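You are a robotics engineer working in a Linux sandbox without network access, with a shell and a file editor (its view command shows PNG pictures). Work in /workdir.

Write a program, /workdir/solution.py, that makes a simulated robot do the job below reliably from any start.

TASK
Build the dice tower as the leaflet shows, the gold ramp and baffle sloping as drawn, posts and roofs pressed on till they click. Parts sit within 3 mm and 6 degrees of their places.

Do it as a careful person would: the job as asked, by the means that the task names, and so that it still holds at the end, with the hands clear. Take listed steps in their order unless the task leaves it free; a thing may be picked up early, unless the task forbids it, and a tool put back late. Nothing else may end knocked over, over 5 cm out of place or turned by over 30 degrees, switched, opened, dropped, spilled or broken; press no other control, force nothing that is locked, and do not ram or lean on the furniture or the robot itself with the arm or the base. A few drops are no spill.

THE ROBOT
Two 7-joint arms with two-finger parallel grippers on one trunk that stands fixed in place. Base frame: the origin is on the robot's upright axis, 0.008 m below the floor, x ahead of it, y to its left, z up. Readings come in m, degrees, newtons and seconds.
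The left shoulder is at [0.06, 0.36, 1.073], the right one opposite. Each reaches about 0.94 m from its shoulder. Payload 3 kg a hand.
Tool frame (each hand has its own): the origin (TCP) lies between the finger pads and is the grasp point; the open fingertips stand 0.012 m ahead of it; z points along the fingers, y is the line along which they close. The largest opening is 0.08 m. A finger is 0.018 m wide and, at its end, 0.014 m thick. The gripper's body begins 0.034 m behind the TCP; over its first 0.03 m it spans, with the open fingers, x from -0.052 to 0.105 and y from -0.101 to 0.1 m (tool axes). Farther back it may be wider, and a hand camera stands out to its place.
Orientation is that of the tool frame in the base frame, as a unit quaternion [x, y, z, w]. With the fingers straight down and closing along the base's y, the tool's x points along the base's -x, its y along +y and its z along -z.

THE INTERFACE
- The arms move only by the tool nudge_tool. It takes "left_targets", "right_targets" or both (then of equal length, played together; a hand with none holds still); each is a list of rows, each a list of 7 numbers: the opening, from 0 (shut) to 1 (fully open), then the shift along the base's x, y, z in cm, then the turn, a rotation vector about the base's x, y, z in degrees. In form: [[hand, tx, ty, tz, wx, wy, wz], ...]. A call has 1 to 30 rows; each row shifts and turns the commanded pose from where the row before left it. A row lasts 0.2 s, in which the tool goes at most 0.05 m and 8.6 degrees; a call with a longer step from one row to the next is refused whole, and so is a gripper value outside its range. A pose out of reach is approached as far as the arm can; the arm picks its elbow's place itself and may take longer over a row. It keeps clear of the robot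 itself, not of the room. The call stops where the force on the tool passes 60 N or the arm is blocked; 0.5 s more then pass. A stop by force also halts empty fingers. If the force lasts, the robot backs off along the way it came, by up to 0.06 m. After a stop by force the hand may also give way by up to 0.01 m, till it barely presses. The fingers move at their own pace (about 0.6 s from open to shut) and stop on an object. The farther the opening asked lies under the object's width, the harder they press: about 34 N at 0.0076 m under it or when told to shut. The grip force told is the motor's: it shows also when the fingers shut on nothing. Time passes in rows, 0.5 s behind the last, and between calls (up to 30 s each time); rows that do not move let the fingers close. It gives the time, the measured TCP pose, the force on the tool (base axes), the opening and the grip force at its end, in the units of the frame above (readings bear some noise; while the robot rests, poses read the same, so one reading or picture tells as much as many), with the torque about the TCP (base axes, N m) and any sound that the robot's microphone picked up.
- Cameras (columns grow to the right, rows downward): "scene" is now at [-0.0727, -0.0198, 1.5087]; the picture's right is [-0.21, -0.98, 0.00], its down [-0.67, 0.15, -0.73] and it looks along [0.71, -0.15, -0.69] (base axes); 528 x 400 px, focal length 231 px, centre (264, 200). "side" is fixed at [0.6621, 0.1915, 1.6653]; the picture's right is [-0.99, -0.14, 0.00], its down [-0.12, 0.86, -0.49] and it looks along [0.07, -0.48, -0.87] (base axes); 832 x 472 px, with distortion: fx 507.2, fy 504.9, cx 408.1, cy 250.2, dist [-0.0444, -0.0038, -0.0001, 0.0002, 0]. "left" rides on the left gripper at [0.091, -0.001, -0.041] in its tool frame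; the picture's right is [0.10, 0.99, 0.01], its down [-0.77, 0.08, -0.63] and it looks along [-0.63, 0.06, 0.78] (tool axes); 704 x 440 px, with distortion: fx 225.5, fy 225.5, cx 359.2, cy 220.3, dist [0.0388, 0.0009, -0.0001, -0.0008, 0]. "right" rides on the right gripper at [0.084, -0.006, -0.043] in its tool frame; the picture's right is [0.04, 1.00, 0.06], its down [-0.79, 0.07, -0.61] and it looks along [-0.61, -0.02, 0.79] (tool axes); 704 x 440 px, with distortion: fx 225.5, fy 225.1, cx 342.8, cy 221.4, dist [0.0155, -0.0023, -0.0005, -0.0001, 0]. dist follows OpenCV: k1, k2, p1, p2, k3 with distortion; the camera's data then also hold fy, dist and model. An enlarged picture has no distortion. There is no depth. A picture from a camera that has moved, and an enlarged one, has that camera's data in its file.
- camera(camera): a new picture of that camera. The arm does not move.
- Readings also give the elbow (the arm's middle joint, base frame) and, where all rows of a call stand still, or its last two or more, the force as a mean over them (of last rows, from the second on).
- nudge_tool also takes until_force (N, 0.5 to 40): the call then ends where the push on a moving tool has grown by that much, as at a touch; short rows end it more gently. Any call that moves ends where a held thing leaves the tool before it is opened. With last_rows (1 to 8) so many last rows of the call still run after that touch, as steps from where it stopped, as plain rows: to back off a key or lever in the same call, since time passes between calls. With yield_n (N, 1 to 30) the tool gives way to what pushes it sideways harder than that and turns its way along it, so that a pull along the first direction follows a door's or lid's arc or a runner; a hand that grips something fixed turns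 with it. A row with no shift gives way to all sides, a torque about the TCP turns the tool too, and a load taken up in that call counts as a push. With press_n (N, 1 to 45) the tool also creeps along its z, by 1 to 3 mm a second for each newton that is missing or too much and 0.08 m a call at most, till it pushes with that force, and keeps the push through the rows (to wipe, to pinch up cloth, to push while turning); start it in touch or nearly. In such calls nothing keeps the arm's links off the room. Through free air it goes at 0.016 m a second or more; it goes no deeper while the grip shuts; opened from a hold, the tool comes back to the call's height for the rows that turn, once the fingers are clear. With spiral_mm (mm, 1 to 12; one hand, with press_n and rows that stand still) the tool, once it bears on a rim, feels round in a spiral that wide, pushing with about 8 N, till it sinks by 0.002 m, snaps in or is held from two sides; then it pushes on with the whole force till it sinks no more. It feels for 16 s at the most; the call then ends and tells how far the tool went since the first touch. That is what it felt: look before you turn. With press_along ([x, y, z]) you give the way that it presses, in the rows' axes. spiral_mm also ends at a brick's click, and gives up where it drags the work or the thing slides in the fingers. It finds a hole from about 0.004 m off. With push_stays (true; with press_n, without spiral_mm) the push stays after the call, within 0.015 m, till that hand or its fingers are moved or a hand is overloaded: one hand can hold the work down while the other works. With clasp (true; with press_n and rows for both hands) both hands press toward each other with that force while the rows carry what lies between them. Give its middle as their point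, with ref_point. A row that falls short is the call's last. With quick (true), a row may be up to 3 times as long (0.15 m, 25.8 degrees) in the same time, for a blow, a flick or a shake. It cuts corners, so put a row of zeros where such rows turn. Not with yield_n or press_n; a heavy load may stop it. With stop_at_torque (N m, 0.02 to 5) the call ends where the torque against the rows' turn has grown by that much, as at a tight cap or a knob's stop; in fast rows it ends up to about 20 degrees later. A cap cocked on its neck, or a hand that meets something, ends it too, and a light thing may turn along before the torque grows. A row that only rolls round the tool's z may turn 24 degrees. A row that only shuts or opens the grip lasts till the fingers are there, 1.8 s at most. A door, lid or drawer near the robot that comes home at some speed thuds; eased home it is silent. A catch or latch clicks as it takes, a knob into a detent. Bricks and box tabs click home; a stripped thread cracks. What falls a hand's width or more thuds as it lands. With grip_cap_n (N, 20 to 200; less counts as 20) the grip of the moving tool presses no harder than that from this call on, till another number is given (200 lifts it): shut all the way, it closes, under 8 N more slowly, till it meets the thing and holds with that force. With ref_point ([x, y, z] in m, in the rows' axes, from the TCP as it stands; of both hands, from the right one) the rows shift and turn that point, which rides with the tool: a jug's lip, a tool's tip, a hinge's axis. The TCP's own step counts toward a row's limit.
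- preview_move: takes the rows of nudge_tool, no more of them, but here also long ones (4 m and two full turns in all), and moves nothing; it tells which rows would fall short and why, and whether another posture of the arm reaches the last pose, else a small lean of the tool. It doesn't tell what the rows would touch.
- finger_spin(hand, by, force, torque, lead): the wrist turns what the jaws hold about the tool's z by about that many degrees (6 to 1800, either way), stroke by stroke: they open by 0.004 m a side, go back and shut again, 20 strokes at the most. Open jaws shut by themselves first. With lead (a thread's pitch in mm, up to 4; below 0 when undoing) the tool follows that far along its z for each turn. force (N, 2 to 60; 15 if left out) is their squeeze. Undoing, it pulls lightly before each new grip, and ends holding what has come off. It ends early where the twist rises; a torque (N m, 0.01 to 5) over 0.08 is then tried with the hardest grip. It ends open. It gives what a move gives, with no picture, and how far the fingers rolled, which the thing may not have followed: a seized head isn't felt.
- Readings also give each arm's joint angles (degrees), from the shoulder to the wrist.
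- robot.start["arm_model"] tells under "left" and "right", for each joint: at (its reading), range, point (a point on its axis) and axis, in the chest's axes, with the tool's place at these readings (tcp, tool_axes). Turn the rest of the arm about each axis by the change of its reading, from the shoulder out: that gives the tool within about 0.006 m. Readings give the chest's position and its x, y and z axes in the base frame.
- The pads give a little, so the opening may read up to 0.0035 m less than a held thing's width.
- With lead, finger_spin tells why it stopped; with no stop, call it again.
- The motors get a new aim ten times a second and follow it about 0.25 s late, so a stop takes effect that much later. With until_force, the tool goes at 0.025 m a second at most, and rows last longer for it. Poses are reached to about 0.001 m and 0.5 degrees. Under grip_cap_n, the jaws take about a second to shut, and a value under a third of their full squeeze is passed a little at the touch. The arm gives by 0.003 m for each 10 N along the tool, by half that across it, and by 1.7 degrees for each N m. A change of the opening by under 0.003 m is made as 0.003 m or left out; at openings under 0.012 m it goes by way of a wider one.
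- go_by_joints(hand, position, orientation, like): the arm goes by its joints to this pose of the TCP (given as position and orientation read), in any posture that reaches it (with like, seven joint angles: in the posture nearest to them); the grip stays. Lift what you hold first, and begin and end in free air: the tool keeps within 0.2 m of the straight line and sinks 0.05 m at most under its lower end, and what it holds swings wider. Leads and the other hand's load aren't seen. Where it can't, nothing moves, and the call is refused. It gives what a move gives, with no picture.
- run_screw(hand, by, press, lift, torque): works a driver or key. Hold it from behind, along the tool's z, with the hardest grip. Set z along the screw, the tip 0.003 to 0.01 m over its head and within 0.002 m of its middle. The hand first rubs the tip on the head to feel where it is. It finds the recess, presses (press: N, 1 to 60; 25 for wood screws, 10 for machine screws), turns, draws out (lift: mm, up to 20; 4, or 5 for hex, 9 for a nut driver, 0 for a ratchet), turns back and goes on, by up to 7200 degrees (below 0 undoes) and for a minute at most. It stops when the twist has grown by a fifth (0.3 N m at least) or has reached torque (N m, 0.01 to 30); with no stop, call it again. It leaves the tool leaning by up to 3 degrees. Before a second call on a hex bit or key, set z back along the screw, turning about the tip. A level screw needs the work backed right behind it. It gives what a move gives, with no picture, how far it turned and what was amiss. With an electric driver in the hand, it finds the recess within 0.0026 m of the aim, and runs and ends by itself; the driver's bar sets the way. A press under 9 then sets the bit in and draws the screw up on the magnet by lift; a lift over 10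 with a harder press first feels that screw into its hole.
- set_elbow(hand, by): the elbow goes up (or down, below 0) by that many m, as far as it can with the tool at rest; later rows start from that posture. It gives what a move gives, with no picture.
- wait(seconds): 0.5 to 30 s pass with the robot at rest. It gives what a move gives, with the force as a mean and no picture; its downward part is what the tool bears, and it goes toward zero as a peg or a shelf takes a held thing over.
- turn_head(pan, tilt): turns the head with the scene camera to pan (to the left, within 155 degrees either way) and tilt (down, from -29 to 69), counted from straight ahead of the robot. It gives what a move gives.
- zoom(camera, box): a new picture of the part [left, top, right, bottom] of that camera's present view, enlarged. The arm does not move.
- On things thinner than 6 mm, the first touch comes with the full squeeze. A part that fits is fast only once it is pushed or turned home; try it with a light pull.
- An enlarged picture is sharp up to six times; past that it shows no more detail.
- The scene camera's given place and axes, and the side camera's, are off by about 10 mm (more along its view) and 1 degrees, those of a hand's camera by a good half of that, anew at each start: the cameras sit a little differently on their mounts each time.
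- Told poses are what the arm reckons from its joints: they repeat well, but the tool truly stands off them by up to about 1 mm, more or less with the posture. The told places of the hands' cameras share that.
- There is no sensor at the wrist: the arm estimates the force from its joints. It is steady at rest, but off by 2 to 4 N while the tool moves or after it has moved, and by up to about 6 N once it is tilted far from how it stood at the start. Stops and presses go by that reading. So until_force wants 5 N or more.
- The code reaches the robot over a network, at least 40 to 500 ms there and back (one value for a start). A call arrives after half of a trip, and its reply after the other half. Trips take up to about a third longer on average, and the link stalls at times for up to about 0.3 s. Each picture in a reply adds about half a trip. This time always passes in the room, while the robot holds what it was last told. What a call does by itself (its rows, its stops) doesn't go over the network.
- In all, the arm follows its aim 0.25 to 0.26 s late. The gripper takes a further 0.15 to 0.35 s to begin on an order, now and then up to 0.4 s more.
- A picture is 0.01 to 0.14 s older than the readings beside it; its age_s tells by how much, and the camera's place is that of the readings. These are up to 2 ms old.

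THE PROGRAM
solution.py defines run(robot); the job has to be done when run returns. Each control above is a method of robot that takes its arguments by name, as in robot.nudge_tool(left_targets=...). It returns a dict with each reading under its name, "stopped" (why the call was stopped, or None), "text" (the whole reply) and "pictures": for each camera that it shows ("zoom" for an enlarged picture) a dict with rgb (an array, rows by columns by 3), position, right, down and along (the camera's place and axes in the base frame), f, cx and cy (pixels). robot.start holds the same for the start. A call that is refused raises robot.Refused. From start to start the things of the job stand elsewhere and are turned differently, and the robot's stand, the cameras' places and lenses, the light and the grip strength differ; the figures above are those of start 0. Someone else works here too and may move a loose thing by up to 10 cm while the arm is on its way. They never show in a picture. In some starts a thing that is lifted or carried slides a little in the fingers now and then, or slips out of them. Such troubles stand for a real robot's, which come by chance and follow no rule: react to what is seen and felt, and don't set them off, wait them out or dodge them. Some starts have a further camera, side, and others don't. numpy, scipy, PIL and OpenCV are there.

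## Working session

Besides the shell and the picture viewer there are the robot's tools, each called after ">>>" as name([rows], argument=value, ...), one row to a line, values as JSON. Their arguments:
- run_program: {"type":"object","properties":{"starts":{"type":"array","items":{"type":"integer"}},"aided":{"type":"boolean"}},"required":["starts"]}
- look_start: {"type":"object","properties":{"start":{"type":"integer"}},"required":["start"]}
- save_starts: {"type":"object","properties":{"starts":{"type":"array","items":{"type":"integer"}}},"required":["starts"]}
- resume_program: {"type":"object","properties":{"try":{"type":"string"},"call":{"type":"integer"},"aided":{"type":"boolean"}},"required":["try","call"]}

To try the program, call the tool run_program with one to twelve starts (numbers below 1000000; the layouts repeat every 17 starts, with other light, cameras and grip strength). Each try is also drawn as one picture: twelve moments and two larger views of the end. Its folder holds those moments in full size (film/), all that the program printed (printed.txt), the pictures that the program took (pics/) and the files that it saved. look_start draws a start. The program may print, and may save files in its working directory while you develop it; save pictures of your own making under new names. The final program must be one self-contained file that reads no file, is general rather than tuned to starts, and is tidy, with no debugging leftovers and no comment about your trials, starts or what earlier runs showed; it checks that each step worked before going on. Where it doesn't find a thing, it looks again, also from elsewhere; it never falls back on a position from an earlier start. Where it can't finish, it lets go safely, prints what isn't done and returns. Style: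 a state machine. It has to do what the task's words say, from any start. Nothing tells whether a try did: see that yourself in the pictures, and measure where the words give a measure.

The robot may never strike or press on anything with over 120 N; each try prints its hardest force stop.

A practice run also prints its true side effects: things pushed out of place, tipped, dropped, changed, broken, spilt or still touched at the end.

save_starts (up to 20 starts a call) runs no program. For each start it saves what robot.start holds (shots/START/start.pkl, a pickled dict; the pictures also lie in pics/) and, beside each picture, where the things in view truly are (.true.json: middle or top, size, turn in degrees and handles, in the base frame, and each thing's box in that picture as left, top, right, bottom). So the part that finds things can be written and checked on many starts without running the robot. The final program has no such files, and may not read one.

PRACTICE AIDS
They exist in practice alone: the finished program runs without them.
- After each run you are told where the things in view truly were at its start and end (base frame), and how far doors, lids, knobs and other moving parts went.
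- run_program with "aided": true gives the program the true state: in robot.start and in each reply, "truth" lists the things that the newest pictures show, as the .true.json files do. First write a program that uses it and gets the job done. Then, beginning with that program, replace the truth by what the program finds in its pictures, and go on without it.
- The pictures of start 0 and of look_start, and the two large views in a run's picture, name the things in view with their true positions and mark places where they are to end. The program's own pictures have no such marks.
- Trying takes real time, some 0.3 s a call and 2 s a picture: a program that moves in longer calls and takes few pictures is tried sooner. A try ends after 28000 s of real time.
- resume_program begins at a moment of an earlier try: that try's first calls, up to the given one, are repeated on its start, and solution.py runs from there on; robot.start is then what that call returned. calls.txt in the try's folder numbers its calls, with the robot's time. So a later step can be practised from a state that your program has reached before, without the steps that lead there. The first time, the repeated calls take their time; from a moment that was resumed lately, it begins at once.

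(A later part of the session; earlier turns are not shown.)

```bash
cd /workdir && sed -n 251,400p src/60_scout.py; cat src/70_planner.py
```

```text
        if (not kinds or abs(middle[1] - arm.pose[1, 3]) > 300
                or min(length((middle - each.shoulder)[:2]) for each in self.arms) > 960):
            return []
        view = arm.look(ground, 35)
        return next(filter(None, (self._recognise(kind, view, ground) for kind in kinds)), [])

    def _recognise(self, kind, view, ground):
        """The things that a part of this kind on this patch of ground makes, if the view bears it out."""
        others = pairs_of(self.table.things)
        step = float(np.clip(kind.shape.radius / 14, 2, 5))
        middle = np.r_[(ground.min(0) + ground.max(0))[:2] / 2, self.table.level]
        rim = cv2.convexHull((ground - middle)[:, :2].astype(np.float32))
        shifts = flat_shifts(np.ptp(ground, axis=0).max() / 2 + 15, step)
        shifts = shifts[[cv2.pointPolygonTest(rim, (x, y), True) > -15 for x, y, _ in shifts]]
        both = [view, view.stencil(kind.colour)]
        best = (0.0, [])
        for rest in kind.rests:
            pose = shift(*middle - carry(rest, kind.shape.middle) * [1, 1, 0]) @ rest
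            pairs = pairs_of(self.stocked(kind, pose))
            yaws = ALL_YAWS[:len(ALL_YAWS) // len(kind.turns)] if tilt_of(rest) < 1 else ALL_YAWS
            guesses = sweep(pairs, both, (), middle, yaws, shifts, 1.4 * step, 5)
            for change, share in fits(pairs, [view], others, shift(*middle), (4, 4, 0.5, 0, 0, 4), guesses,
                                      (5, 4, 3, 2, 1.4, 1)):
                things = self.stocked(kind, change @ pose)
                fill, spill = colour_match(things, view, others)
                if share > 0.5 and fill > 0.8 and (spill < 0.25 or len(things) > 1):
                    least = least_presence(pairs_of(things), [view], others)
                    if least > 0.4 and share + least + fill - spill > best[0]:
                        best = (share + least + fill - spill, things)
        return best[1]

    def inspect_racks(self):
        """Fits the racks from close by and tells their walls apart."""
        kit, table = self.table.kit, self.table
        tints = {}
        for rack in sorted(table.loose(kit.post_rack, kit.wall_rack), key=lambda thing: -thing.pose[1, 3]):
            group = table.group(rack)
            others = pairs_of(table.all_but(*group))
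            arm = self.nearest_arm(rack.middle)
            facing = wrap(yaw_of(rack.pose) - arm.bearing(rack.middle), 180)
            views = self.views_of(corners_of(group), (facing - 22, facing + 22), arm, slants=(36,))
            shifts = flat_shifts(8, 1) + [0, 0, table.level - rack.pose[2, 3]]
            guesses = sweep(pairs_of(group), views, others, rack.middle, small_yaws(2, 1), shifts, 1.5, 3)
            change, share = fits(pairs_of(group), views, others, rack.pose, ON_TABLE, guesses, (1.5, 1, 0.7, 0.5))[0]
            if share < 0.35:
                raise Trouble(f'the {rack.kind.name} does not look as it should')
            change = shift(z=table.level - (change @ rack.pose)[2, 3]) @ change
            for thing in group:
                thing.pose = change @ thing.pose
            for wall in group:
                if wall.kind is kit.plain:
                    tints[wall] = [self._warmth(wall, views, across, heights)
                                   for across, heights in ((26, (42, 44, 46)), (8, (20, 24, 28)))]
        walls = sorted(tints, key=lambda wall: 2 * tints[wall][0] + tints[wall][1])
        for wall in walls[4:]:
            wall.kind = kit.window
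        max(walls[:4], key=lambda wall: tints[wall][1]).kind = kit.gate
        return tints

    def _warmth(self, wall, views, across, heights):
        """How much redder than blue a wall looks there: cream bricks do, and the rack seen through the gate."""
        colours = []
        for view in views:
            side = 2 * np.sign(carry(inverse(wall.pose), view.eye)[0])
            points = carry(wall.pose, grid([side], span(across, 2), heights) * self.table.kit.scale)
            colours.append(view.sample(view.project(points)) / view.white)
        red, _, blue = np.vstack(colours).T
        return float(np.median((red - blue) / (red + blue + 1)))

    def find_front(self):
        """Finds the table's near edge, which runs across the racks; else keeps behind the nearest thing."""
        table = self.table
        rack = table.loose(table.kit.post_rack)[0].pose
        frame = shift(*place_of(rack)) @ turn(z=wrap(yaw_of(rack), 180))
        nearest = min(carry(inverse(frame), thing.corners)[:, 0].min() for thing in table.things)
        table.front = frame @ shift(nearest)
        line = grid([0], span(220, 4), [0])
        tangents = np.tile([0.0, 1.0, 0.0], (len(line), 1))
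        for aside in (-100, 100):
            arm = self.nearest_arm(carry(frame, [0, aside, 0]))
            pose = self.vantage(arm, carry(frame, [nearest - 100, aside, 0]), distance=330)
            if pose is None or not self.travel(arm, pose):
                continue
            view = arm.look()
            for x in np.arange(nearest + 15, nearest - 220, -1):
                tries = np.array([frame @ shift(x, aside) @ turn(z=yaw) for yaw in span(2, 0.5)])
                scores = view.closeness(inverse(view.pose) @ tries, line, tangents, 3)
                if scores.max() > 0.55:
                    table.front = tries[scores.argmax()]
                    return

    def survey(self):
        for arm in reversed(self.arms):
            self.calibrate(arm)
        self.find_courtyard()
        self.find_leaflet()
        kit = self.table.kit
        self.hunt([kit.post_rack] + 2 * [kit.wall_rack] + [kit.baffle, kit.ramp, kit.crown] + 4 * [kit.roof],
                  near=self.arms[0].station(0, 400)[:3, 3])
        self.inspect_racks()
        self.find_front()

    def sight(self, arm, thing):
        """Looks at a thing and what stands with it, and corrects where they are."""
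        group = self.table.group(thing)
        views = [arm.look(corners_of(group))]
        pairs, others, middle = pairs_of(group), pairs_of(self.table.all_but(*group)), group[0].middle
        guesses = [np.eye(4)] + sweep(pairs, views, others, middle, small_yaws(6, 1), flat_shifts(10, 1), 1.5, 2)
        change, share = fits(pairs, views, others, shift(*middle), ON_TABLE, guesses, (2.0, 1.4, 1.0, 0.6, 0.4))[0]
        if share < 0.4:
            raise Missing(thing)
        for each in group:
            each.pose = change @ each.pose


# ---------------------------------------------------------------- planning

CRAMPED = np.array([np.inf, 8, 2, 0])
RELAY, BLOCKED = 12.0, 500.0


@dataclass
class Move:
    """A thing's way to a goal, which for a seat lies in the courtyard's frame. No arm means no direct way."""
    cost: float
    thing: Thing
    seat: Seat = None
    arm: Arm = None
    grip: Grip = None
    goal: np.ndarray = None


def cost_of(moves):
    return sum(move.cost for move in moves)


class Planner:
    """Chooses arms, grips and seats for the things on a table."""

    def __init__(self, arms, table):
        self.arms, self.table = arms, table

    def terrain(self, without=(), extra=()):
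        return Terrain(self.table.all_but(*without) + list(extra), self.table.level)

    def efforts(self, tools, opening, terrain, lift, slide=0.0):
        """For each arm, what it costs to bring the hand down to these poses from so much higher."""
        costs = np.array([np.where(arm.strain(shift(z=lift) @ tools) < np.inf, arm.strain(tools), np.inf)
                          for arm in self.arms])
        for arm, row in zip(self.arms, costs):
            rises = terrain.rises(arm, tools[row < np.inf], opening)
            row[row < np.inf] += CRAMPED[(rises <= slide).sum(1)] + (rises * (rises <= slide)).max(1) / 40
        return costs

    def holds(self, kind, pose, terrain, slide=0.0):
        """What it costs to hold a part in this pose, for each arm, grip and turn of the part."""
        tools = pose @ kind.tools
        lift = self.table.ceiling - carry(pose, kind.shape.corners)[:, 2].min()
        openings = np.array([[grip.opening] for grip in kind.grips])
        costs = np.full((len(self.arms), *tools.shape[:2]), np.inf)
        for opening in np.unique(openings):
            chosen = (openings == opening) & (abs(tools[..., 2, 1]) < 0.2)
            costs[:, chosen] = self.efforts(tools[chosen], opening, terrain, lift, slide)
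        return costs

    def join(self, thing, taking, pose, leaving, seat=None):
        """The cheapest move with one grip for both taking a thing and leaving it in this pose."""
        kind = thing.kind
        totals = taking.min(2) + leaving.min(2) + [grip.cost for grip in kind.grips]
        a, g = np.unravel_index(totals.argmin(), totals.shape)
        by_relay = RELAY + min(taking.min(), 25) + leaving.min() if kind.stands else np.inf
        if totals[a, g] > min(by_relay if seat else np.inf, BLOCKED):
            return Move(min(by_relay if seat else np.inf, BLOCKED), thing, seat)
        first, last = kind.turns[taking[a, g].argmin()], kind.turns[leaving[a, g].argmin()]
        grip = Grip(first @ kind.grips[g].pose, kind.grips[g].width, 0)
        return Move(totals[a, g], thing, seat, self.arms[a], grip, pose @ last @ inverse(first))

    def seated(self, seat):
        return Thing(seat.kind, self.table.courtyard.pose @ seat.pose, seat)

    def step(self):
        """Moves for the leaflet's current step: the handiest part first, and the seats in the best order."""
        seats = self.table.open_seats()
        kind = seats[0].kind
        order, taking = [], {}
        for _ in seats:
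            rising = [self.seated(seat) for seat in seats if order]
            left = [thing for thing in self.table.loose(kind) if thing not in order]
            for thing in left:
                taking[thing] = self.holds(kind, thing.pose, self.terrain(order + [thing], rising))
            order.append(min(left, key=lambda thing: taking[thing].min()))

        @functools.cache
        def finish(filled):
            if len(filled) == len(seats):
                return []
            thing = order[len(filled)]
            terrain = self.terrain(order[:len(filled) + 1], map(self.seated, filled))
            moves = [self.join(thing, taking[thing], seat.pose,
                               self.holds(kind, self.seated(seat).pose, terrain, seat.slide), seat)
                     for seat in seats if seat not in filled]
            return min(([move] + finish(filled | {move.seat}) for move in moves), key=cost_of)

        return finish(frozenset())

    def rehearse(self, site):
        """All the moves that are left, if the courtyard stood at this site."""
        table, moves = self.table.copy(), []
        table.put_courtyard(site)
        while table.open_seats():
            for move in Planner(self.arms, table).step():
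                move.thing.seat = move.seat
                moves.append(move)
            table.put_courtyard(site)
        return moves

    def spots(self, kind, terrain, most=14):
        """Roomy places on the table within easy reach, well apart from each other."""
        table = self.table
        across = carry(inverse(table.front), np.vstack([thing.corners for thing in table.things]))[:, 1]
        radius = length(kind.shape.corners[:, :2]).max()
        points = carry(table.front, grid(np.arange(radius + 20, 300, 10), np.arange(across.min(), across.max(), 10), [0]))
        room = terrain.distances().take(terrain.cells(points)) - radius
        reaches = np.array([length((points - arm.shoulder)[:, :2]) for arm in self.arms])
        merit = np.minimum(room, 70) + 20 * (reaches < 740).sum(0)
        chosen = []
        for k in np.argsort(-merit):
            if room[k] > 12 and reaches[:, k].min() < 760 and all(length(points[k] - spot) > 60 for spot in chosen):
                chosen.append(points[k])
        return chosen[:most]

    def aside(self, thing, seat, keep_free=()):
        """The move to a spot on the table from which the thing is best taken on to this seat."""
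        kind = thing.kind
        terrain, later = self.terrain([thing]), self.terrain([thing], keep_free)
        taking = self.holds(kind, thing.pose, terrain)
        leaving = self.holds(kind, self.seated(seat).pose, terrain, seat.slide) if seat else None
        best = Move(BLOCKED, thing)
        for spot, yaw in itertools.product(self.spots(kind, later), range(0, 360 // len(kind.turns), 30)):
            pose = shift(*spot) @ turn(z=yaw) @ kind.rests[0]
            there = self.holds(kind, pose, terrain)
            move = self.join(thing, taking, pose, there)
            move.cost += length((spot - thing.middle)[:2]) / 300
            move.cost += self.join(thing, there, pose, leaving).cost if seat else there.min()
            best = min(best, move, key=lambda move: move.cost)
        return best

    def ease(self, kind, pose, terrain):
        return (self.holds(kind, pose, terrain).min(2) + [grip.cost for grip in kind.grips]).min()

    def ways_out(self, thing, terrain):
        """Straight, free ways over the table, each with what it costs to go it and to grip the thing there."""
        room = terrain.distances()
        foot = carry(thing.pose, thing.kind.shape.points)
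        least = np.clip(room.take(terrain.cells(foot)).min() - 0.5, 0, 4)
        for direction in ring(1, 0, sides=18):
            for distance in range(10, 160, 10):
                if room.take(terrain.cells(foot + direction * distance)).min() <= least:
                    break
                if distance % 20 == 0:
                    cost = self.ease(thing.kind, shift(*direction * distance) @ thing.pose, terrain)
                    yield cost + distance / 30, direction * distance
                    if cost < 1:
                        break

    def drag(self, thing):
        """How a fingertip can draw a thing to where it is easier to grip: the arm, its pose and the way; or None."""
        kind, terrain = thing.kind, self.terrain([thing])
        if not kind.tops or tilt_of(thing.pose) > 5:
            return None
        now = self.ease(kind, thing.pose, terrain)
        ways = sorted((entry for entry in self.ways_out(thing, terrain) if entry[0] < now - 3), key=lambda entry: entry[0])
        best = (np.inf, None)
        for arm, (top, risk) in itertools.product(self.arms, kind.tops):
            attitudes = [turn(z=arm.bearing(thing.middle) + aside) @ turn(y=-lean) @ turn(z=heading) @ DOWN
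                         for aside in span(24, 12) for lean in range(0, 51, 10) for heading in range(0, 360, 30)]
            tools = np.array([shift(*carry(thing.pose, top) - lowest_spot(each)) @ each for each in attitudes])
            alone = Planner([arm], self.table)
            tools = tools[alone.efforts(tools, 0, terrain, 120)[0] < np.inf]
            for cost, way in ways:
                borne_at = top + 0.7 * top[2] * unit(way) @ thing.pose[:3, :3]
                if cost + risk < best[0] and len(tools) and (abs(borne_at) < kind.shape.corners.max(0))[:2].all():
                    efforts = np.max([alone.efforts(shift(*way * share) @ tools, 0, terrain, 120)[0]
                                      for share in np.linspace(0, 1, int(length(way) / 10) + 1)], axis=0)
                    if cost + risk + efforts.min() < best[0]:
                        best = (cost + risk + efforts.min(), (arm, tools[efforts.argmin()], way))
        return best[1]

    def tow(self, path):
        """The move that slides the courtyard farthest along a path with one grip, and how many poses that is."""
        courtyard, tower = self.table.courtyard, self.table.tower
        others = self.terrain(tower)
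        costs = np.array([self.holds(courtyard.kind, pose, others)[..., 0] for pose in path])
        costs[0] = self.holds(courtyard.kind, path[0], self.terrain([courtyard]))[..., 0]
        costs = np.maximum.accumulate(costs) + [grip.cost for grip in courtyard.kind.grips]
        costs[:-1] += 30 + np.arange(len(path) - 1, 0, -1)[:, None, None]
        count, a, g = np.unravel_index(costs.argmin(), costs.shape)
        if count == 0:
            return Move(BLOCKED, courtyard), 0
        return Move(costs.min(), courtyard, None, self.arms[a], courtyard.kind.grips[g], path[count]), count

    def blockers(self, thing):
        """The fewest loose neighbours that have to go before a thing can be gripped."""
        def free_without(gone):
            return self.ease(thing.kind, thing.pose, self.terrain([thing, *gone])) < np.inf

        gone = [other for other in self.table.all_but(thing, *self.table.tower) if other.kind.grips and other.kind.stands]
        if not free_without(gone):
            return []
        for other in sorted(gone, key=lambda other: -length(other.middle - thing.middle)):
            if free_without([each for each in gone if each is not other]):
                gone.remove(other)
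        return gone


class Sites:
    """The poses to which the courtyard can be slid, on a lattice of turns and shifts, with the cost of each way."""
    AXES = span(120, 7.5), span(300, 10), span(400, 10)
    STEPS = length(grid(span(12, 12), span(10, 10), span(10, 10))).reshape(3, 3, 3)

    def __init__(self, planner):
        self.planner, self.table = planner, planner.table
        table, shape = self.table, self.table.kit.courtyard.shape
        middle = table.courtyard.middle
        self.turned = np.array([shift(*middle) @ turn(z=yaw) @ shift(*-middle) @ table.courtyard.pose
                                for yaw in self.AXES[0]])
        self.shifts = carry(turn(z=yaw_of(table.front)), grid(*self.AXES[1:], [0]))
        (x0, y0, _), (x1, y1, _) = shape.corners.min(0), shape.corners.max(0)
        self.rim = np.vstack([np.linspace(a, b, 20) for a, b in outline(rectangle(x0, x1, y0, y1))])
        self.movable = [thing for thing in table.loose(table.kit.roof)
                        if planner.ease(thing.kind, thing.pose, planner.terrain([thing])) < 8]
        self.toll = self._tolls()
        self.way = self._ways()

    def _lattice(self, values):
        return np.reshape(values, [len(axis) for axis in self.AXES])

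    def _tolls(self):
        """What it costs to pass each pose, for want of room or for things that would have to be moved."""
        fixed = self.planner.terrain(self.table.tower + self.movable)
        rooms = fixed.distances(), Terrain(self.movable, self.table.level).distances()
        tolls = []
        for pose in self.turned:
            points = carry(pose, self.rim) + self.shifts[:, None]
            room, spare = (layer.take(fixed.cells(points)).min(1) for layer in rooms)
            room = np.minimum(room, carry(inverse(self.table.front), points)[..., 0].min(1) + 4)
            tolls.append(np.where(room < 2, np.inf, np.maximum(12 - room, 0) ** 2) + 60 * (spare < 10))
        return self._lattice(tolls)

    def _ways(self):
        way = np.full(self.toll.shape, np.inf)
        way[tuple(len(axis) // 2 for axis in self.AXES)] = 0
        for _ in range(70):
            way = np.minimum(way, ndimage.grey_erosion(way, structure=-self.STEPS) + self.toll)
        return way

    def pose(self, node):
        return shift(*self.shifts[node[1] * len(self.AXES[2]) + node[2]]) @ self.turned[node[0]]

    def path(self, node):
        """The poses from where the courtyard is to this node."""
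        nodes, padded = [tuple(node)], np.pad(self.way, 1, constant_values=np.inf)
        while self.way[nodes[-1]] > 0:
            around = padded[tuple(slice(k, k + 3) for k in nodes[-1])] + np.where(self.STEPS, self.STEPS, np.inf)
            nodes.append(tuple(np.add(nodes[-1], np.unravel_index(around.argmin(), around.shape)) - 1))
        return [self.pose(node) for node in reversed(nodes)]

    def in_the_way(self, path):
        rim = carry(np.array(path), self.rim)[..., :2]
        return [thing for thing in self.movable if len(path) > 1 and
                length(rim - thing.middle[:2]).min() < min(19, length(rim[0] - thing.middle[:2]).min() - 1)]

    def promising(self, count):
        """Nodes well apart from each other, chosen by how well the arms reach the parts and the tower."""
        table = self.table
        shoulders = np.array([arm.shoulder[:2] for arm in self.planner.arms])
        towers = (self.turned[:, None, :3, 3] + self.shifts).reshape(-1, 3)
        at_tower = (np.maximum(length(towers[:, None, :2] - shoulders) - 660, 0) / 70) ** 3
        guess = self.way.ravel() / 250
        for thing in table.all_but(*table.tower):
            if thing.kind.grips:
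                at_part = (np.maximum(length(thing.middle[:2] - shoulders) - 760, 0) / 45) ** 3
                limit = RELAY if thing.kind.stands else BLOCKED
                guess = guess + (np.minimum(at_part - at_part.min(), limit) + at_tower).min(1)
        posts = Terrain(table.loose(table.kit.post), table.level)
        guess += np.maximum(120 - posts.distances().take(posts.cells(towers)), 0) / 8
        places = grid(*self.AXES) * [1.5, 1, 1]
        nodes = []
        while len(nodes) < count and guess.min() < np.inf:
            nodes.append(np.unravel_index(guess.argmin(), self.way.shape))
            guess[length(places - places[guess.argmin()]) < 38] = np.inf
        return nodes

    def best_path(self):
        """The way to the site at which the rest of the job is easiest; it may be to stay."""
        here = np.unravel_index(self.way.argmin(), self.way.shape)
        return self.path(min([here] + self.promising(9), key=lambda node: (
            cost_of(self.planner.rehearse(self.pose(node))) + self.way[node] / 250 + 3 * (node != here))))
```

```bash
cd /workdir && cat src/80_handling.py src/90_job.py dev/hooks.py dev/run_job.py dev/build.sh dev/resume.sh dev/lg.sh dev/sub.py
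```

```text
# ---------------------------------------------------------------- handling

AS_GRIPPED = (0.3, 0.12, 0.25, 0.12, 0.2, 0.15)
SLID = (2, 0.12, 2, 0.12, 2, 0.2)
NEAR_SEAT = (1.5, 1.5, 1, 0.05, 0.05, 0.7)
DOWNWARD = [0, 0, -1]
PADS = shift(z=PAD_MIDDLE)


class Missing(Trouble):
    """A thing is not where it was thought to be."""

    def __init__(self, thing):
        super().__init__(f'the {thing.kind.name} is not where it was')
        self.thing = thing


class Handling:
    """One arm at work on one thing. Held is the thing's pose in the tool's frame."""

    def __init__(self, crew, arm, thing):
        self.crew, self.table, self.arm, self.thing = crew, crew.table, arm, thing
        self.grip = self.held = None

    def steer(self, goal, point, tolerance):
        """Nudges the hand till a point, given in its frame, is over where the goal has it."""
        for _ in range(10):
            pose = self.arm.pose
            at = carry(pose, point)
            off, twist = carry(goal, point) - at, turn_between(pose, goal)
            if length(off * [1, 1, 0.3]) < tolerance and length(twist) < 2 * tolerance:
                return
            gain = 1.0 if length(off) > 2 else 0.7
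            self.arm.glide(shift(*at + gain * off) @ turn(*gain * 0.75 * twist) @ shift(*-at) @ pose, 4)

    def approach(self, tool):
        """Brings the fingertips just over the thing, above this pose in its frame, looking on the way."""
        arm, thing = self.arm, self.thing
        self.crew.travel(arm, self.crew.cruising(thing.pose @ tool))
        self.crew.sight(arm, thing)
        clear = thing.corners[:, 2].max() - carry(thing.pose @ tool, FINGER.corners)[:, 2].min()
        if not arm.glide(shift(z=clear + 12) @ thing.pose @ tool):
            raise Trouble(f'something is in the way to the {thing.kind.name}')
        self.crew.sight(arm, thing)
        self.steer(shift(z=clear + 4) @ thing.pose @ tool, place_of(PADS), 0.8)

    def grasp(self, grip):
        arm, thing = self.arm, self.thing
        self.grip, arm.opening = grip, grip.opening
        self.approach(grip.pose)
        if not arm.glide(thing.pose @ grip.pose, 3, until_force=TOUCH_N):
            raise Trouble(f'the fingers touch something on the way down to the {thing.kind.name}')
        self.steer(thing.pose @ grip.pose, place_of(PADS), 0.5)
        arm.set_fingers(0)
        astray = inverse(arm.pose) @ thing.pose @ grip.pose
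        self.held = (shift(astray[0, 3], 0, astray[2, 3]) @ turn(y=turn_between(np.eye(4), astray)[1])
                     @ inverse(grip.pose))
        self.feel()

    def feel(self):
        """Makes sure that the thing is still between the fingers."""
        self.thing.pose = self.arm.pose @ self.held
        if not -5 < self.arm.width - self.grip.width < 2.5 or self.arm.width < 1:
            self.held = None
            raise Missing(self.thing)

    def take(self, grip):
        self.grasp(grip)
        self.thing.rack = None
        self.arm.rise(20, 4)
        self.feel()

    def let_go(self):
        self.thing.pose, self.held = self.arm.pose @ self.held, None
        self.arm.set_fingers(self.grip.opening)
        self.arm.rise(12, 4)
        self.arm.rise(max(self.crew.cruising(self.arm.pose)[2, 3] - self.arm.pose[2, 3], 0))

    def tool_for(self, target, height=0.0):
        return shift(z=height) @ target @ inverse(self.held)

    def carry_over(self, target):
        """Carries the thing to above a pose, and sees how it sits in the fingers."""
        arm, thing = self.arm, self.thing
        load = [carry(self.held, thing.kind.shape.corners)]
        self.crew.travel(arm, self.crew.cruising(self.tool_for(target), load), load)
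        self.feel()
        views, pairs, pads = [arm.look(thing.corners)], pairs_of([thing]), arm.pose @ PADS
        change, share = refit(pairs, views, (), pads, AS_GRIPPED)
        slips = sweep(pairs, views, (), place_of(pads), [turn(*angle * pads[:3, 1]) for angle in span(15, 1.5)],
                      grid(span(10, 1), [0], span(10, 1)) @ pads[:3, :3].T, 1.2, 3)
        slip, better = fits(pairs, views, (), pads, SLID, slips, (1.4, 1.0, 0.6, 0.4))[0]
        self.held = inverse(arm.pose) @ (slip if better > share + 0.08 else change) @ thing.pose
        self.feel()

    def aim(self, move):
        """From just above it, sees the seat and the thing in the same pictures. Returns the pose to aim for."""
        arm, thing, tower = self.arm, self.thing, pairs_of(self.table.tower)
        self.feel()
        target = self.table.courtyard.pose @ move.goal
        foot = thing.corners[thing.corners[:, 2] < thing.corners[:, 2].min() + 12]
        views = [arm.look(corners_of([thing, *self.table.tower]), 5), arm.look([foot, foot - [0, 0, 20]], 10)]
        self.held = inverse(arm.pose) @ refit(pairs_of([thing]), views, tower, arm.pose @ PADS, AS_GRIPPED)[0] @ thing.pose
        self.feel()
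        return refit(tower, views, pairs_of([thing]), shift(z=move.seat.ledges[0]) @ target, NEAR_SEAT)[0] @ target

    def lowest_hold(self, move):
        """How near its seat the fingers can bring the thing."""
        terrain = Terrain(self.table.all_but(self.thing), self.table.level)
        rises = terrain.rises(self.arm, self.tool_for(self.table.courtyard.pose @ move.goal), self.grip.opening)
        return max(rises[rises <= move.seat.slide], default=move.seat.slide)

    def insert(self, move):
        """Lowers the thing into its seat; where it lands on a ledge, looks and aims anew."""
        arm, seat = self.arm, move.seat
        self.carry_over(self.table.courtyard.pose @ move.goal)
        self.crew.sight(arm, self.table.courtyard)
        low = self.lowest_hold(move)
        for nudge in np.vstack([np.zeros((3, 3)), ring(0.8, 0, sides=4), ring(1.6, 0, sides=6)]):
            arm.glide(self.tool_for(self.table.courtyard.pose @ move.goal, seat.ledges[0] + 8), 8)
            target = shift(*nudge) @ self.aim(move)
            self.steer(self.tool_for(target, seat.ledges[0] + 2.5), place_of(self.held), 0.25)
            arm.rise(low - seat.ledges[0] - (2.5 if seat.slide else 8), 2, until_force=TOUCH_N)
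            self.feel()
            if self.thing.pose[2, 3] - target[2, 3] < max(seat.slide + 2, seat.ledges[-1] / 2 * (not seat.slide)):
                return
        raise Trouble(f'the {self.thing.kind.name} does not go into its seat')

    def press(self):
        """Presses the thing down, harder each time, till it clicks."""
        arm = self.arm
        for force, step in ((18, 2), (28, 2), (40, 2), (40, 4)):
            if not arm.clicked:
                arm.rise(-force, step, until_force=force)
        return arm.clicked

    def fit(self, move):
        self.arm.clicked = False
        self.insert(move)
        if move.seat.clicks:
            self.press()
        self.let_go()
        self.thing.seat = move.seat
        self.table.put_courtyard(self.table.courtyard.pose)

    def set_down(self, goal):
        self.carry_over(goal)
        self.arm.glide(self.tool_for(goal, 8), until_force=2 * TOUCH_N)
        self.arm.rise(-14, 2, until_force=TOUCH_N)
        self.let_go()
        self.thing.pose = goal

    def slide(self, grip, path):
        """Slides the courtyard through these poses. Returns whether nothing stopped it."""
        arm = self.arm
        self.grasp(grip)
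        tools = [arm.pose] + [self.tool_for(pose, 3) for pose in path]
        free = arm.follow(sum((arm.between(a, b, 5, 3) for a, b in zip(tools, tools[1:])), []), until_force=2 * TOUCH_N)
        self.let_go()
        self.table.put_courtyard(shift(*self.thing.pose[:2, 3], path[0][2, 3]) @ turn(z=yaw_of(self.thing.pose)))
        self.crew.sight(arm, self.thing)
        return free

    def drag(self, tool, way):
        """Draws the thing over the table with the shut fingers' tips."""
        arm, thing = self.arm, self.thing
        arm.opening = 0
        self.approach(inverse(thing.pose) @ tool)
        arm.rise(tool[2, 3] - arm.pose[2, 3] - 8, 2, until_force=TOUCH_N)
        arm.follow([arm.pose] * 5 + arm.between(arm.pose, shift(*way) @ arm.pose, 4), press_n=9, press_along=DOWNWARD)
        thing.pose = shift(*way) @ thing.pose
        arm.glide(self.crew.cruising(arm.pose))
        self.crew.sight(arm, thing)


# ------------------------------------------------------- the state machine

class Job:
    """Each state is a method that does its work and returns the next state."""

    def __init__(self, robot):
        self.crew = Crew(robot)
        self.path, self.move, self.handling = [], None, None

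    @property
    def table(self):
        return self.crew.table

    @property
    def planner(self):
        return Planner(self.crew.arms, self.table)

    def survey(self):
        self.crew.survey()
        return self.choose_site

    def choose_site(self):
        """Plans to slide the courtyard to where the arms can bring every part, and clears the way."""
        sites = Sites(self.planner)
        self.path = sites.best_path()
        self.in_the_way = sites.in_the_way(self.path)
        return self.plan

    def slide(self):
        move, count = self.planner.tow(self.path)
        free = count and Handling(self.crew, move.arm, move.thing).slide(move.grip, self.path[:count + 1])
        self.path = self.path[count:] if free else []
        return self.plan

    def plan(self):
        planner = self.planner
        if self.in_the_way:
            lane = [Thing(self.table.kit.courtyard, pose) for pose in self.path]
            self.move = planner.aside(self.in_the_way.pop(), None, lane)
            return self.take
        if len(self.path) > 1:
            return self.slide
        if not self.table.open_seats():
            return self.finish
        self.move = move = planner.step()[0]
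        thing = move.thing
        ease = planner.ease(thing.kind, thing.pose, planner.terrain([thing]))
        self.pull = ease > 7 and planner.drag(thing)
        if self.pull:
            return self.drag
        if not move.arm:
            blockers = planner.blockers(thing) if ease == np.inf else []
            self.move = planner.aside(blockers[0], None) if blockers else planner.aside(thing, move.seat)
        if not self.move.arm:
            raise Trouble(f'no hand can bring the {thing.kind.name} to its seat')
        return self.take

    def drag(self):
        arm, tool, way = self.pull
        Handling(self.crew, arm, self.move.thing).drag(tool, way)
        return self.plan

    def take(self):
        self.handling = Handling(self.crew, self.move.arm, self.move.thing)
        self.handling.take(self.move.grip)
        return self.fit if self.move.seat else self.set_down

    def set_down(self):
        self.handling.set_down(self.move.goal)
        return self.plan

    def fit(self):
        self.handling.fit(self.move)
        return self.plan

    def finish(self):
        for arm in self.crew.arms:
            self.crew.park(arm)
        return None


# ---- development hooks
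import pickle, time, traceback, builtins
np.set_printoptions(suppress=True, precision=2, linewidth=200)
_LOG = open('log.txt', 'w'); _T0 = time.time(); _N = [0]; _SAVE = dict(views=[])
def log(*a):
    print('[%3d %4.0fs]' % (_N[0], time.time() - _T0), *a, file=_LOG, flush=True)
def brief(T): return '%s yaw %.1f tilt %.1f' % (place_of(T).round(1), yaw_of(T), tilt_of(T))
class Counting:
    def __init__(s, r): s._r = r; s.start = r.start; s.Refused = r.Refused; s.truth = {}
    def __getattr__(s, n):
        def call(**k):
            out = getattr(s._r, n)(**k); _N[0] += 1
            side = 'left' if 'left_targets' in k or k.get('camera') == 'left' else 'right'
            _SAVE.setdefault('trace', {})[_N[0]] = (n, side, k, {a: b for a, b in out.items() if a.startswith(side) or a in ('clock', 'stopped')})
            extra = [l for l in out['text'].split('\n') if l and not l.startswith(('stops so far', 'clock', 'left_', 'right_', 'chest', 'head ', 'left joints', 'right joints'))]
            if extra and n != 'zoom': log('   !', ' | '.join(extra)[:330].replace('the commanded pose now lies on the row\'s line, as far along as the tool got', ''))
            if n == 'zoom': _SAVE['truth'] = out.get('truth'); _SAVE['pic'] = out['pictures']['zoom']
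            return out
        return call
def spy(owner, name, after):
    f = getattr(owner, name) if owner else globals()[name]
    static = owner and isinstance(owner.__dict__[name], staticmethod)
    def g(*a, **k):
        r = f(*a, **k); after(r, *a, **k); return r
    if owner: setattr(owner, name, staticmethod(g) if static else g)
    else: globals()[name] = g
def _look(v, arm, *a, **k):
    v.n = _N[0]; _SAVE['views'].append(dict(n=v.n, pose=v.pose, tool=arm.pose, width=arm.width, white=arm.white, side=arm.side, truth=_SAVE['truth'], f=v.focal, cx=v.centre[0] + .5, cy=v.centre[1] + .5, told=camera_pose(_SAVE['pic']),
        jpg=cv2.imencode('.jpg', np.asarray(_SAVE['pic']['rgb'], np.uint8)[..., ::-1], [cv2.IMWRITE_JPEG_QUALITY, 95, cv2.IMWRITE_JPEG_SAMPLING_FACTOR, cv2.IMWRITE_JPEG_SAMPLING_FACTOR_444])[1].tobytes()))
spy(Arm, 'look', _look)
spy(Crew, 'calibrate', lambda r, c, arm: log('calibrated', arm.side, place_of(arm.mount_error), turn_between(np.eye(4), arm.mount_error), arm.white, 'f', arm.lens['f']))
spy(Crew, '_measure_courtyard', lambda r, c, kit, arm, *a: log('court', r, brief(c.table.courtyard.pose), 'scale %.4f level %.2f' % (c.table.kit.scale, c.table.level), place_of(arm.mount_error), turn_between(np.eye(4), arm.mount_error), _SAVE['shares']))
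spy(None, 'adjust', lambda r, *a: _SAVE.update(shares=np.array([m.mean() for m in r[1]])))
spy(None, 'fits', lambda r, *a, **k: _SAVE.update(share=np.array([x[1] for x in r]), cm=[]))
spy(None, 'colour_match', lambda r, *a, **k: _SAVE['cm'].append(r))
spy(Crew, '_courtyard_at', lambda r, *a: log('court at', r[0] is not None and brief(r[0]), _SAVE.get('share')))
spy(Crew, '_recognise', lambda r, c, kind, v, g, *a: log('  recognise', kind.name, 'view', v.n, g.mean(0).round(), 'share', _SAVE['share'], 'fill,spill', *np.array(_SAVE['cm']).T, 'FOUND ' + brief(r[0].pose) if r else ''))
spy(Crew, 'inspect_racks', lambda r, c: [log('  ', w.kind.name, brief(w.pose), np.array(t)) for w, t in r.items()])
spy(Crew, 'find_front', lambda r, c: log('front', brief(c.table.front)))
def dump(crew, name):
    t = crew.table
    seats = sum(t.kit.steps, []) if t else []
    pickle.dump(dict(scale=t.kit.scale, level=t.level, front=t.front, things=[(x.kind.name, x.pose, x.seat and seats.index(x.seat), x.rack and t.things.index(x.rack)) for x in t.things],
        arms=[(a.mount, a.mount_error, a.white, a.opening, {k: v for k, v in a.lens.items() if k != 'rgb'}, a in crew.out) for a in crew.arms]) if t else None, open(name, 'wb'))
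def compare(crew, truth):
    for t in truth or []:
        c = np.array(t['centre']) * 1000; key = t['name'].split()[-1]
        mine = [x for x in crew.table.things if x.kind.name.split()[-1] == key]
        if mine:
            m = min(mine, key=lambda x: length(x.middle - c)); d = m.middle - c
            dy = wrap(yaw_of(m.pose) - t['yaw'] - 90, 360 / len(m.kind.turns))
            bad = length(d) > 3 or abs(dy) > 2 or (key == 'wall' and m.kind.name != t['name'])
            log('   truth', t['name'], d.round(1), round(dy, 1), 'tilt', t['tilt'], 'BAD' if bad else '')
            if bad: print('BAD', t['name'], m.kind.name, d.round(1), round(dy, 1))
def six(T): return np.r_[place_of(T), turn_between(np.eye(4), T)].round(2)
def table_state(crew):
    t = crew.table; seats = sum(t.kit.steps, [])
    return dict(scale=t.kit.scale, level=t.level, front=t.front, things=[(x.kind.name, x.pose, x.seat and seats.index(x.seat), x.rack and t.things.index(x.rack)) for x in t.things])
def restore(crew, d):
    kit = Kit(d['scale']); kinds = {k.name: k for k in vars(kit).values() if isinstance(k, Kind)}; seats = sum(kit.steps, [])
    t = crew.table = Table(kit, d['things'][0][1]); t.level = d['level']; t.front = d['front']
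    t.things += [Thing(kinds[n], p, None if s is None else seats[s]) for n, p, s, rk in d['things'][1:]]
    for x, (n, p, s, rk) in zip(t.things, d['things']):
        if rk: x.rack = t.things[rk]
    crew.out = set()
    for a, s in zip(crew.arms, d['arms']):
        a.mount, a.mount_error, a.white, a.opening, lens, out = s; a.lens = dict(lens, rgb=np.zeros((440, 704, 3)))
        if out: crew.out.add(a)
def around(owner, name, before, after):
    f = getattr(owner, name)
    def g(*a, **k):
        b = before(*a, **k)
        try: r = f(*a, **k)
        except Trouble as e: log('  ', name, 'TROUBLE', e, 'shares', _SAVE.get('share')); raise
        after(b, r, *a, **k); return r
    setattr(owner, name, g)
def vs_truth(thing):
    key = thing.kind.name.split()[-1]
    ts = [t for t in _SAVE.get('truth') or [] if t['name'].split()[-1] == key]
    if not ts: return ''
    t = min(ts, key=lambda t: length(np.array(t['centre']) * 1000 - thing.middle))
    return 'vs truth %s yaw %.1f tilt %s/%.1f' % ((thing.middle - np.array(t['centre']) * 1000).round(1), wrap(yaw_of(thing.pose) - t['yaw'], 90), t['tilt'], tilt_of(thing.pose))
def _note_table(v, arm, *a, **k):
    c = _SAVE.get('crew')
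    if c and c.table: _SAVE['views'][-1]['table'] = table_state(c)
spy(Arm, 'look', _note_table)
spy(None, 'refit', lambda r, *a, **k: _SAVE.setdefault('refits', []).append(round(r[1], 2)))
around(Crew, 'sight', lambda c, arm, t, *a: t.pose.copy(), lambda b, r, c, arm, t, *a: log('  sight', t.kind.name, six(inverse(b) @ t.pose)[[0, 1, 2, 5]], _SAVE['share'], vs_truth(t)))
around(Handling, 'grasp', lambda *a: 0, lambda b, r, h, g: log('  grasped width %.1f/%.1f' % (h.arm.width, g.width), six(h.held @ g.pose), h.arm.reading('contact_force')))
around(Handling, 'carry_over', lambda h, *a: _SAVE.update(refits=[]), lambda b, r, h, *a: log('  in hand', six(h.held @ h.grip.pose), _SAVE['refits'], 'w %.1f' % h.arm.width, vs_truth(h.thing)))
def _aimed(b, r, h, m):
    _SAVE['target'] = r; log('  aim: hand', six(h.held @ h.grip.pose), 'tower', six(inverse(h.table.courtyard.pose @ m.goal) @ r), _SAVE['refits'], vs_truth(h.thing))
around(Handling, 'aim', lambda h, *a: _SAVE.update(refits=[]), _aimed)
around(Handling, 'steer', lambda *a: _N[0], lambda b, r, h, goal, p, tol: tol < 0.4 and log('  steered', _N[0] - b, carry(h.arm.pose, p) - carry(goal, p), turn_between(goal, h.arm.pose)))
def _followed(b, r, arm, poses, **k):
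    h = _SAVE['job'].handling
    if k and h and h.held is not None and _SAVE.get('target') is not None:
        log('  ', {a: b for a, b in k.items() if a != 'press_along'}, 'free' if r else 'STOP', 'at', six(inverse(_SAVE['target']) @ arm.pose @ h.held), 'F', arm.reading('contact_force'), 'w %.1f' % arm.width, 'CLICK' if arm.clicked else '')
    elif r and not k and length(place_of(arm.pose) - place_of(poses[-1])) > 5: log('   SHORT', place_of(arm.pose) - place_of(poses[-1]))
around(Arm, 'follow', lambda *a, **k: 0, _followed)
def say(m):
    if not m.arm: return '%s: none %.0f' % (m.thing.kind.name, m.cost)
    return '%s by %s width %.0f lean %+d cost %.1f %s' % (m.thing.kind.name, m.arm.side, m.grip.width, round(np.degrees(np.arcsin(-m.grip.pose[2, 0]))), m.cost, place_of(m.seat.pose).round() if m.seat else 'aside')
def run(robot):
    robot = Counting(robot); state = None
    if 'RESUME' in globals():
        import base64
        d = pickle.loads(base64.b64decode(RESUME)); robot.start = {**d['start'], **{k: v for k, v in robot.start.items() if k != 'pictures'}}
        for p in robot.start['pictures'].values(): p['rgb'] = np.zeros((440, 704, 3))
    job = _SAVE['job'] = Job(robot); crew = _SAVE['crew'] = job.crew; state = job.survey
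    if 'RESUME' in globals():
        restore(crew, d); _N[0] = d['n']; state = getattr(job, d['state']); job.in_the_way = []
    states = {}
    try:
        while state:
            name = state.__name__
            if name in ('plan', 'choose_site'):
                dump(crew, 'table.pkl'); d = pickle.load(open('table.pkl', 'rb'))
                d.update(n=_N[0], state=name, start={**{k: v for k, v in robot.start.items() if k != 'truth'}, 'pictures': {s: {k: v for k, v in p.items() if k != 'rgb'} for s, p in robot.start['pictures'].items()}}); states[_N[0]] = d
                _SAVE['target'] = None
                if len(crew.table.tower) > globals().get('PARTS', 99): break
            if name != 'plan': log(name.upper(), say(job.move) if name == 'take' else '')
            state = state()
    except Exception as e:
        log(traceback.format_exc()); print(repr(e))
    print('parts', crew.table and len(crew.table.tower) - 1, 'calls', _N[0], 'secs', round(time.time() - _T0))
    pickle.dump(_SAVE['trace'], open('trace.pkl', 'wb')); pickle.dump(states, open('states.pkl', 'wb')); pickle.dump(_SAVE['views'], open('views.pkl', 'wb'))
#!/bin/bash
# usage: build.sh runfile  (dev build)   |  build.sh final
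cd /workdir
export OMP_NUM_THREADS=1 OPENBLAS_NUM_THREADS=1
if [ "$1" = final ]; then cat src/[0-9]*.py > /tmp/sol.py; else cat src/[0-9]*.py dev/hooks.py "$@" > /tmp/sol.py; fi
mkdir -p /tmp/t && cd /tmp/t && python3 -c "
import time; t=time.time()
exec(open('/tmp/sol.py').read()); Kit(.96); print('import ok', round(time.time()-t,1))" && cp /tmp/sol.py /workdir/solution.py
#!/bin/bash
# usage: resume.sh run call [parts]
cd /workdir
python3 -c "
import pickle,base64
d=pickle.load(open('runs/$1/states.pkl','rb'))[$2]
open('/tmp/resume.py','w').write('RESUME=%r\nPARTS=${3:-99}\n'%base64.b64encode(pickle.dumps(d)))" && dev/build.sh /tmp/resume.py dev/run_job.py
#!/bin/bash
# lg.sh run from to [grep -v pattern]
awk -v a=$2 -v b=$3 '{s=$0; gsub(/[\[\]]/," ",s); split(s,f," "); if ($0 !~ /^\[/) {if (on) print} else {on=(f[1]+0>=a && f[1]+0<=b); if (on) print}}' /workdir/runs/$1/log.txt | sed -e 's/^\[ *\([0-9]*\) *[0-9]*s\]/\1/; s/  */ /g; s/\[ /[/g; s/ \]/]/g; s/stopped in row \([0-9]*\).*changed[^|]*/row \1/; s/\([0-9]\.[0-9]\)[0-9]\( -\?[0-9]\+\.[0-9]*\)\{0\}\b\(XX\)/\1/g; s/vs truth/T/; s/until_force/uf/' | grep -Ev "${4:-^$}" | cut -c1-200
def sub(f,a,b):
    import glob
    f=glob.glob('/workdir/src/%s*'%f)[0] if f[:2].isdigit() else '/workdir/'+f
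    s=open(f).read(); assert s.count(a)==1,(f,a,s.count(a)); open(f,'w').write(s.replace(a,b))
```

```bash
cd /workdir && ls runs | tail -30; cat dev/off.py dev/show.py dev/stat.py dev/t_hand.py; df -h /workdir | tail -1; du -sh runs
```

```text
012_start26
013_start0
013_start1
013_start10
013_start11
013_start12
013_start2
013_start3
013_start4
013_start5
013_start6
013_start7
013_start8
014_start0
015_start0
015_start5
015_start6
015_start9
016_start1
016_start10
016_start11
016_start12
016_start13
016_start14
016_start15
016_start16
016_start2
016_start3
016_start7
016_start8
import os
os.environ.setdefault('OMP_NUM_THREADS','1'); os.environ.setdefault('OPENBLAS_NUM_THREADS','1')
import sys,glob,pickle,time,json
sys.path.insert(0,'/workdir/dev')
import numpy as np, cv2
from tools import load_pic, tile
from PIL import Image
np.set_printoptions(suppress=True, precision=2, linewidth=200)
for _f in sorted(glob.glob('/workdir/src/*.py')): exec(compile(open(_f).read(),_f,'exec'),globals())
def rundir(r): return r if r.startswith('/') else '/workdir/runs/'+r
def metas(r): return {m['n']:m for m in pickle.load(open(rundir(r)+'/views.pkl','rb'))}
def picfile(r,n): return glob.glob(rundir(r)+'/pics/%03d_*.png'%n)[0]
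def view_of(r,n,M=None):
    m=(M or metas(r))[n]; p=dict(m,rgb=np.ascontiguousarray(cv2.imdecode(np.frombuffer(m['jpg'],np.uint8),1)[...,::-1]))
    v=View(p,m['pose'],fingers_at(m['tool'],m['width']),m['white']); v.n=n; v.meta=m; v.rgb=p['rgb']; return v
def table_of(r,name='table.pkl'):
    d=pickle.load(open(rundir(r)+'/'+name,'rb')); return table_from(d)
_kits={}
def table_from(d):
    if d['scale'] not in _kits: _kits[d['scale']]=Kit(d['scale'])
    kit=_kits[d['scale']]; kinds={k.name:k for k in vars(kit).values() if isinstance(k,Kind)}; seats=sum(kit.steps,[])
    t=Table(kit,d['things'][0][1]); t.level=d['level']; t.front=d['front']
    t.things+= [Thing(kinds[n],p,None if s is None else seats[s]) for n,p,s,rk in d['things'][1:]]
    for x,(n,p,s,rk) in zip(t.things,d['things']):
        if rk and rk is not True: x.rack=t.things[rk]
    t.saved=d
    return t
def draw(v,pairs=(),others=(),col=(255,0,0),im=None):
    im=(v.rgb.copy() if im is None else im)
    if pairs:
        P,_=edges_of(pairs,v,others,most=5000)
        for u in v.project(P):
            cv2.circle(im,(int(round(u[0]*8)),int(round(u[1]*8))),4,col,-1,cv2.LINE_AA,3)
    cv2.putText(im,str(v.n),(3,14),0,.5,(255,255,0),1)
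    return im
class _R: start=pickle.load(open('/workdir/shots/0/start.pkl','rb'))
def fake_arms(): return [Arm(_R,'right'),Arm(_R,'left')]
def layout(n): return table_from(pickle.load(open('/workdir/dev/tables/%d.pkl'%n,'rb')))
def say(m):
    if not m.arm: return '%s:%s'%(m.thing.kind.name[:2],'BLOCKED' if m.cost>=BLOCKED else 'relay%.0f'%m.cost)
    lean=np.degrees(np.arcsin(-m.grip.pose[2,0]))
    return '%s:%s%s%+d/%.0f'%(m.thing.kind.name[:2],m.arm.side[0].upper(),'e' if m.grip.width>55 else '',round(lean),m.cost)
def topmap(t,extra=(),k=0.7,label=''):
    im=np.full((int(560*k),int(1400*k),3),235,np.uint8)
    f=lambda P:np.c_[(520-P[:,1])*k,(1020-P[:,0])*k].round().astype(np.int32)
    col={'red':(200,30,30),'blue':(40,70,180),'green':(60,150,160),'warm':(220,180,80)}
    for x in t.things:
        for s in x.kind.shape.solids:
            c=(90,90,90) if 'wall' in x.kind.name and 'rack' not in x.kind.name else col[x.kind.colour]
            h=cv2.convexHull(f(carry(x.pose,s))); cv2.fillConvexPoly(im,h,c); cv2.polylines(im,[h],True,(0,0,0),1)
        if x.kind.name=='ramp': cv2.line(im,*map(tuple,f(carry(x.pose,[(17,-25,0),(17,25,0)])).tolist()),(0,0,0),2)
    for p,c in extra: cv2.polylines(im,[f(carry(p,rectangle(-146,56,-56,56)*t.kit.scale)),f(carry(p,rectangle(-56,56,-56,56)*t.kit.scale))],True,c,1)
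    if t.front is not None: cv2.polylines(im,[f(carry(t.front,[(0,-900,0),(0,900,0)]))],False,(0,0,0),1)
    for y in (360,-360):
        for r in (740,790,870): cv2.polylines(im,[f(ring(r,0,60,y,200))],True,(170,170,170),1)
    cv2.putText(im,label,(5,20),0,.7,(0,0,0),2)
    return im
def shown(r,ns,cols=3,out='/tmp/v.png',overlay=True,k=1.0):
    M=metas(r); ims=[]
    for n in ns:
        v=view_of(r,n,M); t=table_from(M[n]['table']) if 'table' in M[n] and overlay else None
        im=draw(v,pairs_of(t.things) if t else ())
        ims.append(cv2.resize(im,None,fx=k,fy=k,interpolation=cv2.INTER_AREA))
    tile(ims,cols,out)
exec(open('/workdir/dev/off.py').read())
# show.py run overlay(0/1) cols n...
shown(sys.argv[1],list(map(int,sys.argv[4:])),int(sys.argv[3]),overlay=sys.argv[2]=='1')
import re,sys,glob
# stat.py runprefix : one line per run: per part: aims, stop heights
for d in sorted(glob.glob('/workdir/runs/%s*'%sys.argv[1]),key=lambda s:int(s.split('start')[1])):
    try: L=open(d+'/log.txt').read()
    except OSError: continue
    out=[]
    for blk in re.split(r'\] TAKE ',L)[1:]:
        m=re.match(r'(\w\w)[\w ]* by (\w)\w+ width (\d+) lean (\S+) cost (\S+) (\S+)',blk)
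        if not m: continue
        hs=[float(x.split()[2]) for x in re.findall(r"until_force': \d+\} \w+ at \[([^\]]*)\]",blk)]
        tag=m[1]+('e' if int(m[3])>55 else '')+m[2].upper()+(m[4] if m[4]!='+0' else '')
        out.append(tag+('>aside' if m[6]=='aside' else ':'+'/'.join('%.0f'%h if abs(h)>9 else '%.1f'%h for h in hs[:5]))+('!' if 'TROUBLE' in blk else ''))
    print(d.split('/')[-1][4:],' '.join(out))
exec(open('/workdir/dev/off.py').read())
import re
np.set_printoptions(precision=1,floatmode='fixed',sign=' ')
def six(T): return np.r_[place_of(T), turn_between(np.eye(4), T)]
rows=[]
for r in sys.argv[2:]:
    M=metas(r); L=open(rundir(r)+'/log.txt').read()
    for blk in re.split(r'\] TAKE ',L)[1:]:
        m=re.match(r'([\w ]+) by (\w+) width (\d+) lean (\S+).*?\[ *(\d+) +\d+s\] +in hand',blk,re.S)
        if not m or not re.search(sys.argv[1],m[1]): continue
        n=int(m[5]); v=view_of(r,n,M); t=table_from(M[n]['table']); w=max(t.things,key=lambda x:x.pose[2,3]); pads=M[n]['tool']@PADS
        s=''
        for spread in ((2,.2,2,.2,3,.4),(.25,.12,.25,.12,.2,.15)):
            c,share=refit(pairs_of([w]),[v],(),pads,spread); foot=(place_of(c@w.pose)-place_of(w.pose))
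            s+='  %s foot %4.1f %4.1f %.2f'%(six(inverse(pads)@c@pads)[[0,1,2,4,5]],foot@unit(pads[:3,0]*[1,1,0]),foot[2],share)
        rows.append('%-5s%3s %3s %s %s:%d'%(m[1].split()[-1][:5],m[3],m[4],m[2][0],r[9:],n)+s)
print('\n'.join(sorted(rows)))
/dev/vda        252G  3.3G   78G   4% /
1.7G	runs
```

```bash
cd /workdir && python3 dev/stat.py 016 2>&1 | cut -c1-260 | head -60
```

```text
start1 raL-16:-0.5 poL:1.4/0.2 poL:0.7/-0.6 poL+5:14/12/13/13/14
start2 raL:!
start3 roR>aside roR>aside raL:1.4 poR:1.4/0.1 poR+5:2.1/1.1 poR+10:1.0/-0.2 poR+20:1.2/0.1 gaeL+15:79 plL:16 plR:18 plL:17 baL-5:2.9 wiR:-0.2 wiR:47/47/46/47/0.2 wiR:47/47/46/47/47 wieL+25:31 crR:0.5 roR:1.5/0.2 roR:1.6/0.2 roR:1.6/0.7 roR:1.9/0.7
start7 raR-16:2.8/2.7/2.2/2.6/2.5 poR:1.9/1.9/1.6/0.5 poR:1.2/1.2/1.1/-0.2 poR:1.3/1.2/0.4 poR:1.9/1.9/0.8 gaR:17 plR:95/96/19 plR:96/96/96/96/17 plR+10:35 baR-5:7.4 wiR:0.6 wiR:46/46/46/46/46 wiR:50/50/50/50/50
start8 raL-32:-0.2 poR:1.6/1.4/0.3 poR:1.8/1.9/0.7 poR+5:1.6/1.6/1.6/0.2 poR+15:1.5/1.5/1.5/0.4 gaR:19 plL:!
start10 raL+16:-0.6 poL:1.0/-0.1 poL:1.5/0.2 poL+10:1.0/-0.0 poL+15:1.4/0.0 gaL:18 plL:18 plR:17 plL:17 baL-10:0.0 wiR:45/46/45/-0.5 wiL:7.4 wiR:1.0 wieR+15:29 crR:-0.2 roR:2.4/2.3/1.3 roR:4.3/4.3/4.0/3.9/3.8 roR:1.8/1.8/1.8/0.5 roR+12:1.4/1.3/0.0
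start11 roR>aside raR+16:0.9 poR:1.9/1.9/0.4 poR+5:2.0/0.9 poL+15:1.8/0.4 poL+25:1.4/0.2 gaR:20 plL:97/98/98/110/97 plL:20 plL+10:36 baL+10:1.6 wiR:0.7 wiR:0.0 wiR:0.2 wieL+15:31 crR:0.1 roL:1.0 roR:0.5 roR:0.8 roR+12:0.5
start12 
start13 raL+16:-0.3 poR:1.6/1.6/0.3 poR:1.5/0.1 poR+5:1.2/1.1/1.3/-0.2 poR+15:1.3/1.2/0.3 gaR:18 plR:18 plL:18 pleL+15:80 baL-5:2.9 wiL:-0.1 wiR:0.4 wiR:0.1 wiL:53/53/53/53/53
start14 raL:0.1 poR:1.2/0.1 poR:1.8/0.4 poR+5:1.1/1.3/-0.3 poR+15:1.2/1.1/-0.1 gaeR-30:83 plR:19 plR:20 plL:21 baL-5:-0.4 wiR:0.1 wiR:0.1 wiR+10:-0.3 wieL+15:31 crR:0.0 roR:0.9 roR:1.1 roR:0.9 roR+12:3.2
start15 roR>aside raL-32>aside!
start16 raL+8:-0.6 poR:1.1/0.1 poR:1.3/1.4/-0.1 poR:1.4/1.6/0.2 poR+5:0.8/0.7/-0.7 gaR:17 plR:95/18 pleR:95/79 plR:19 baL-5:0.0 wiR:47/3.6 wiR:-0.2 wiR+10:46/46/46/47/59
```

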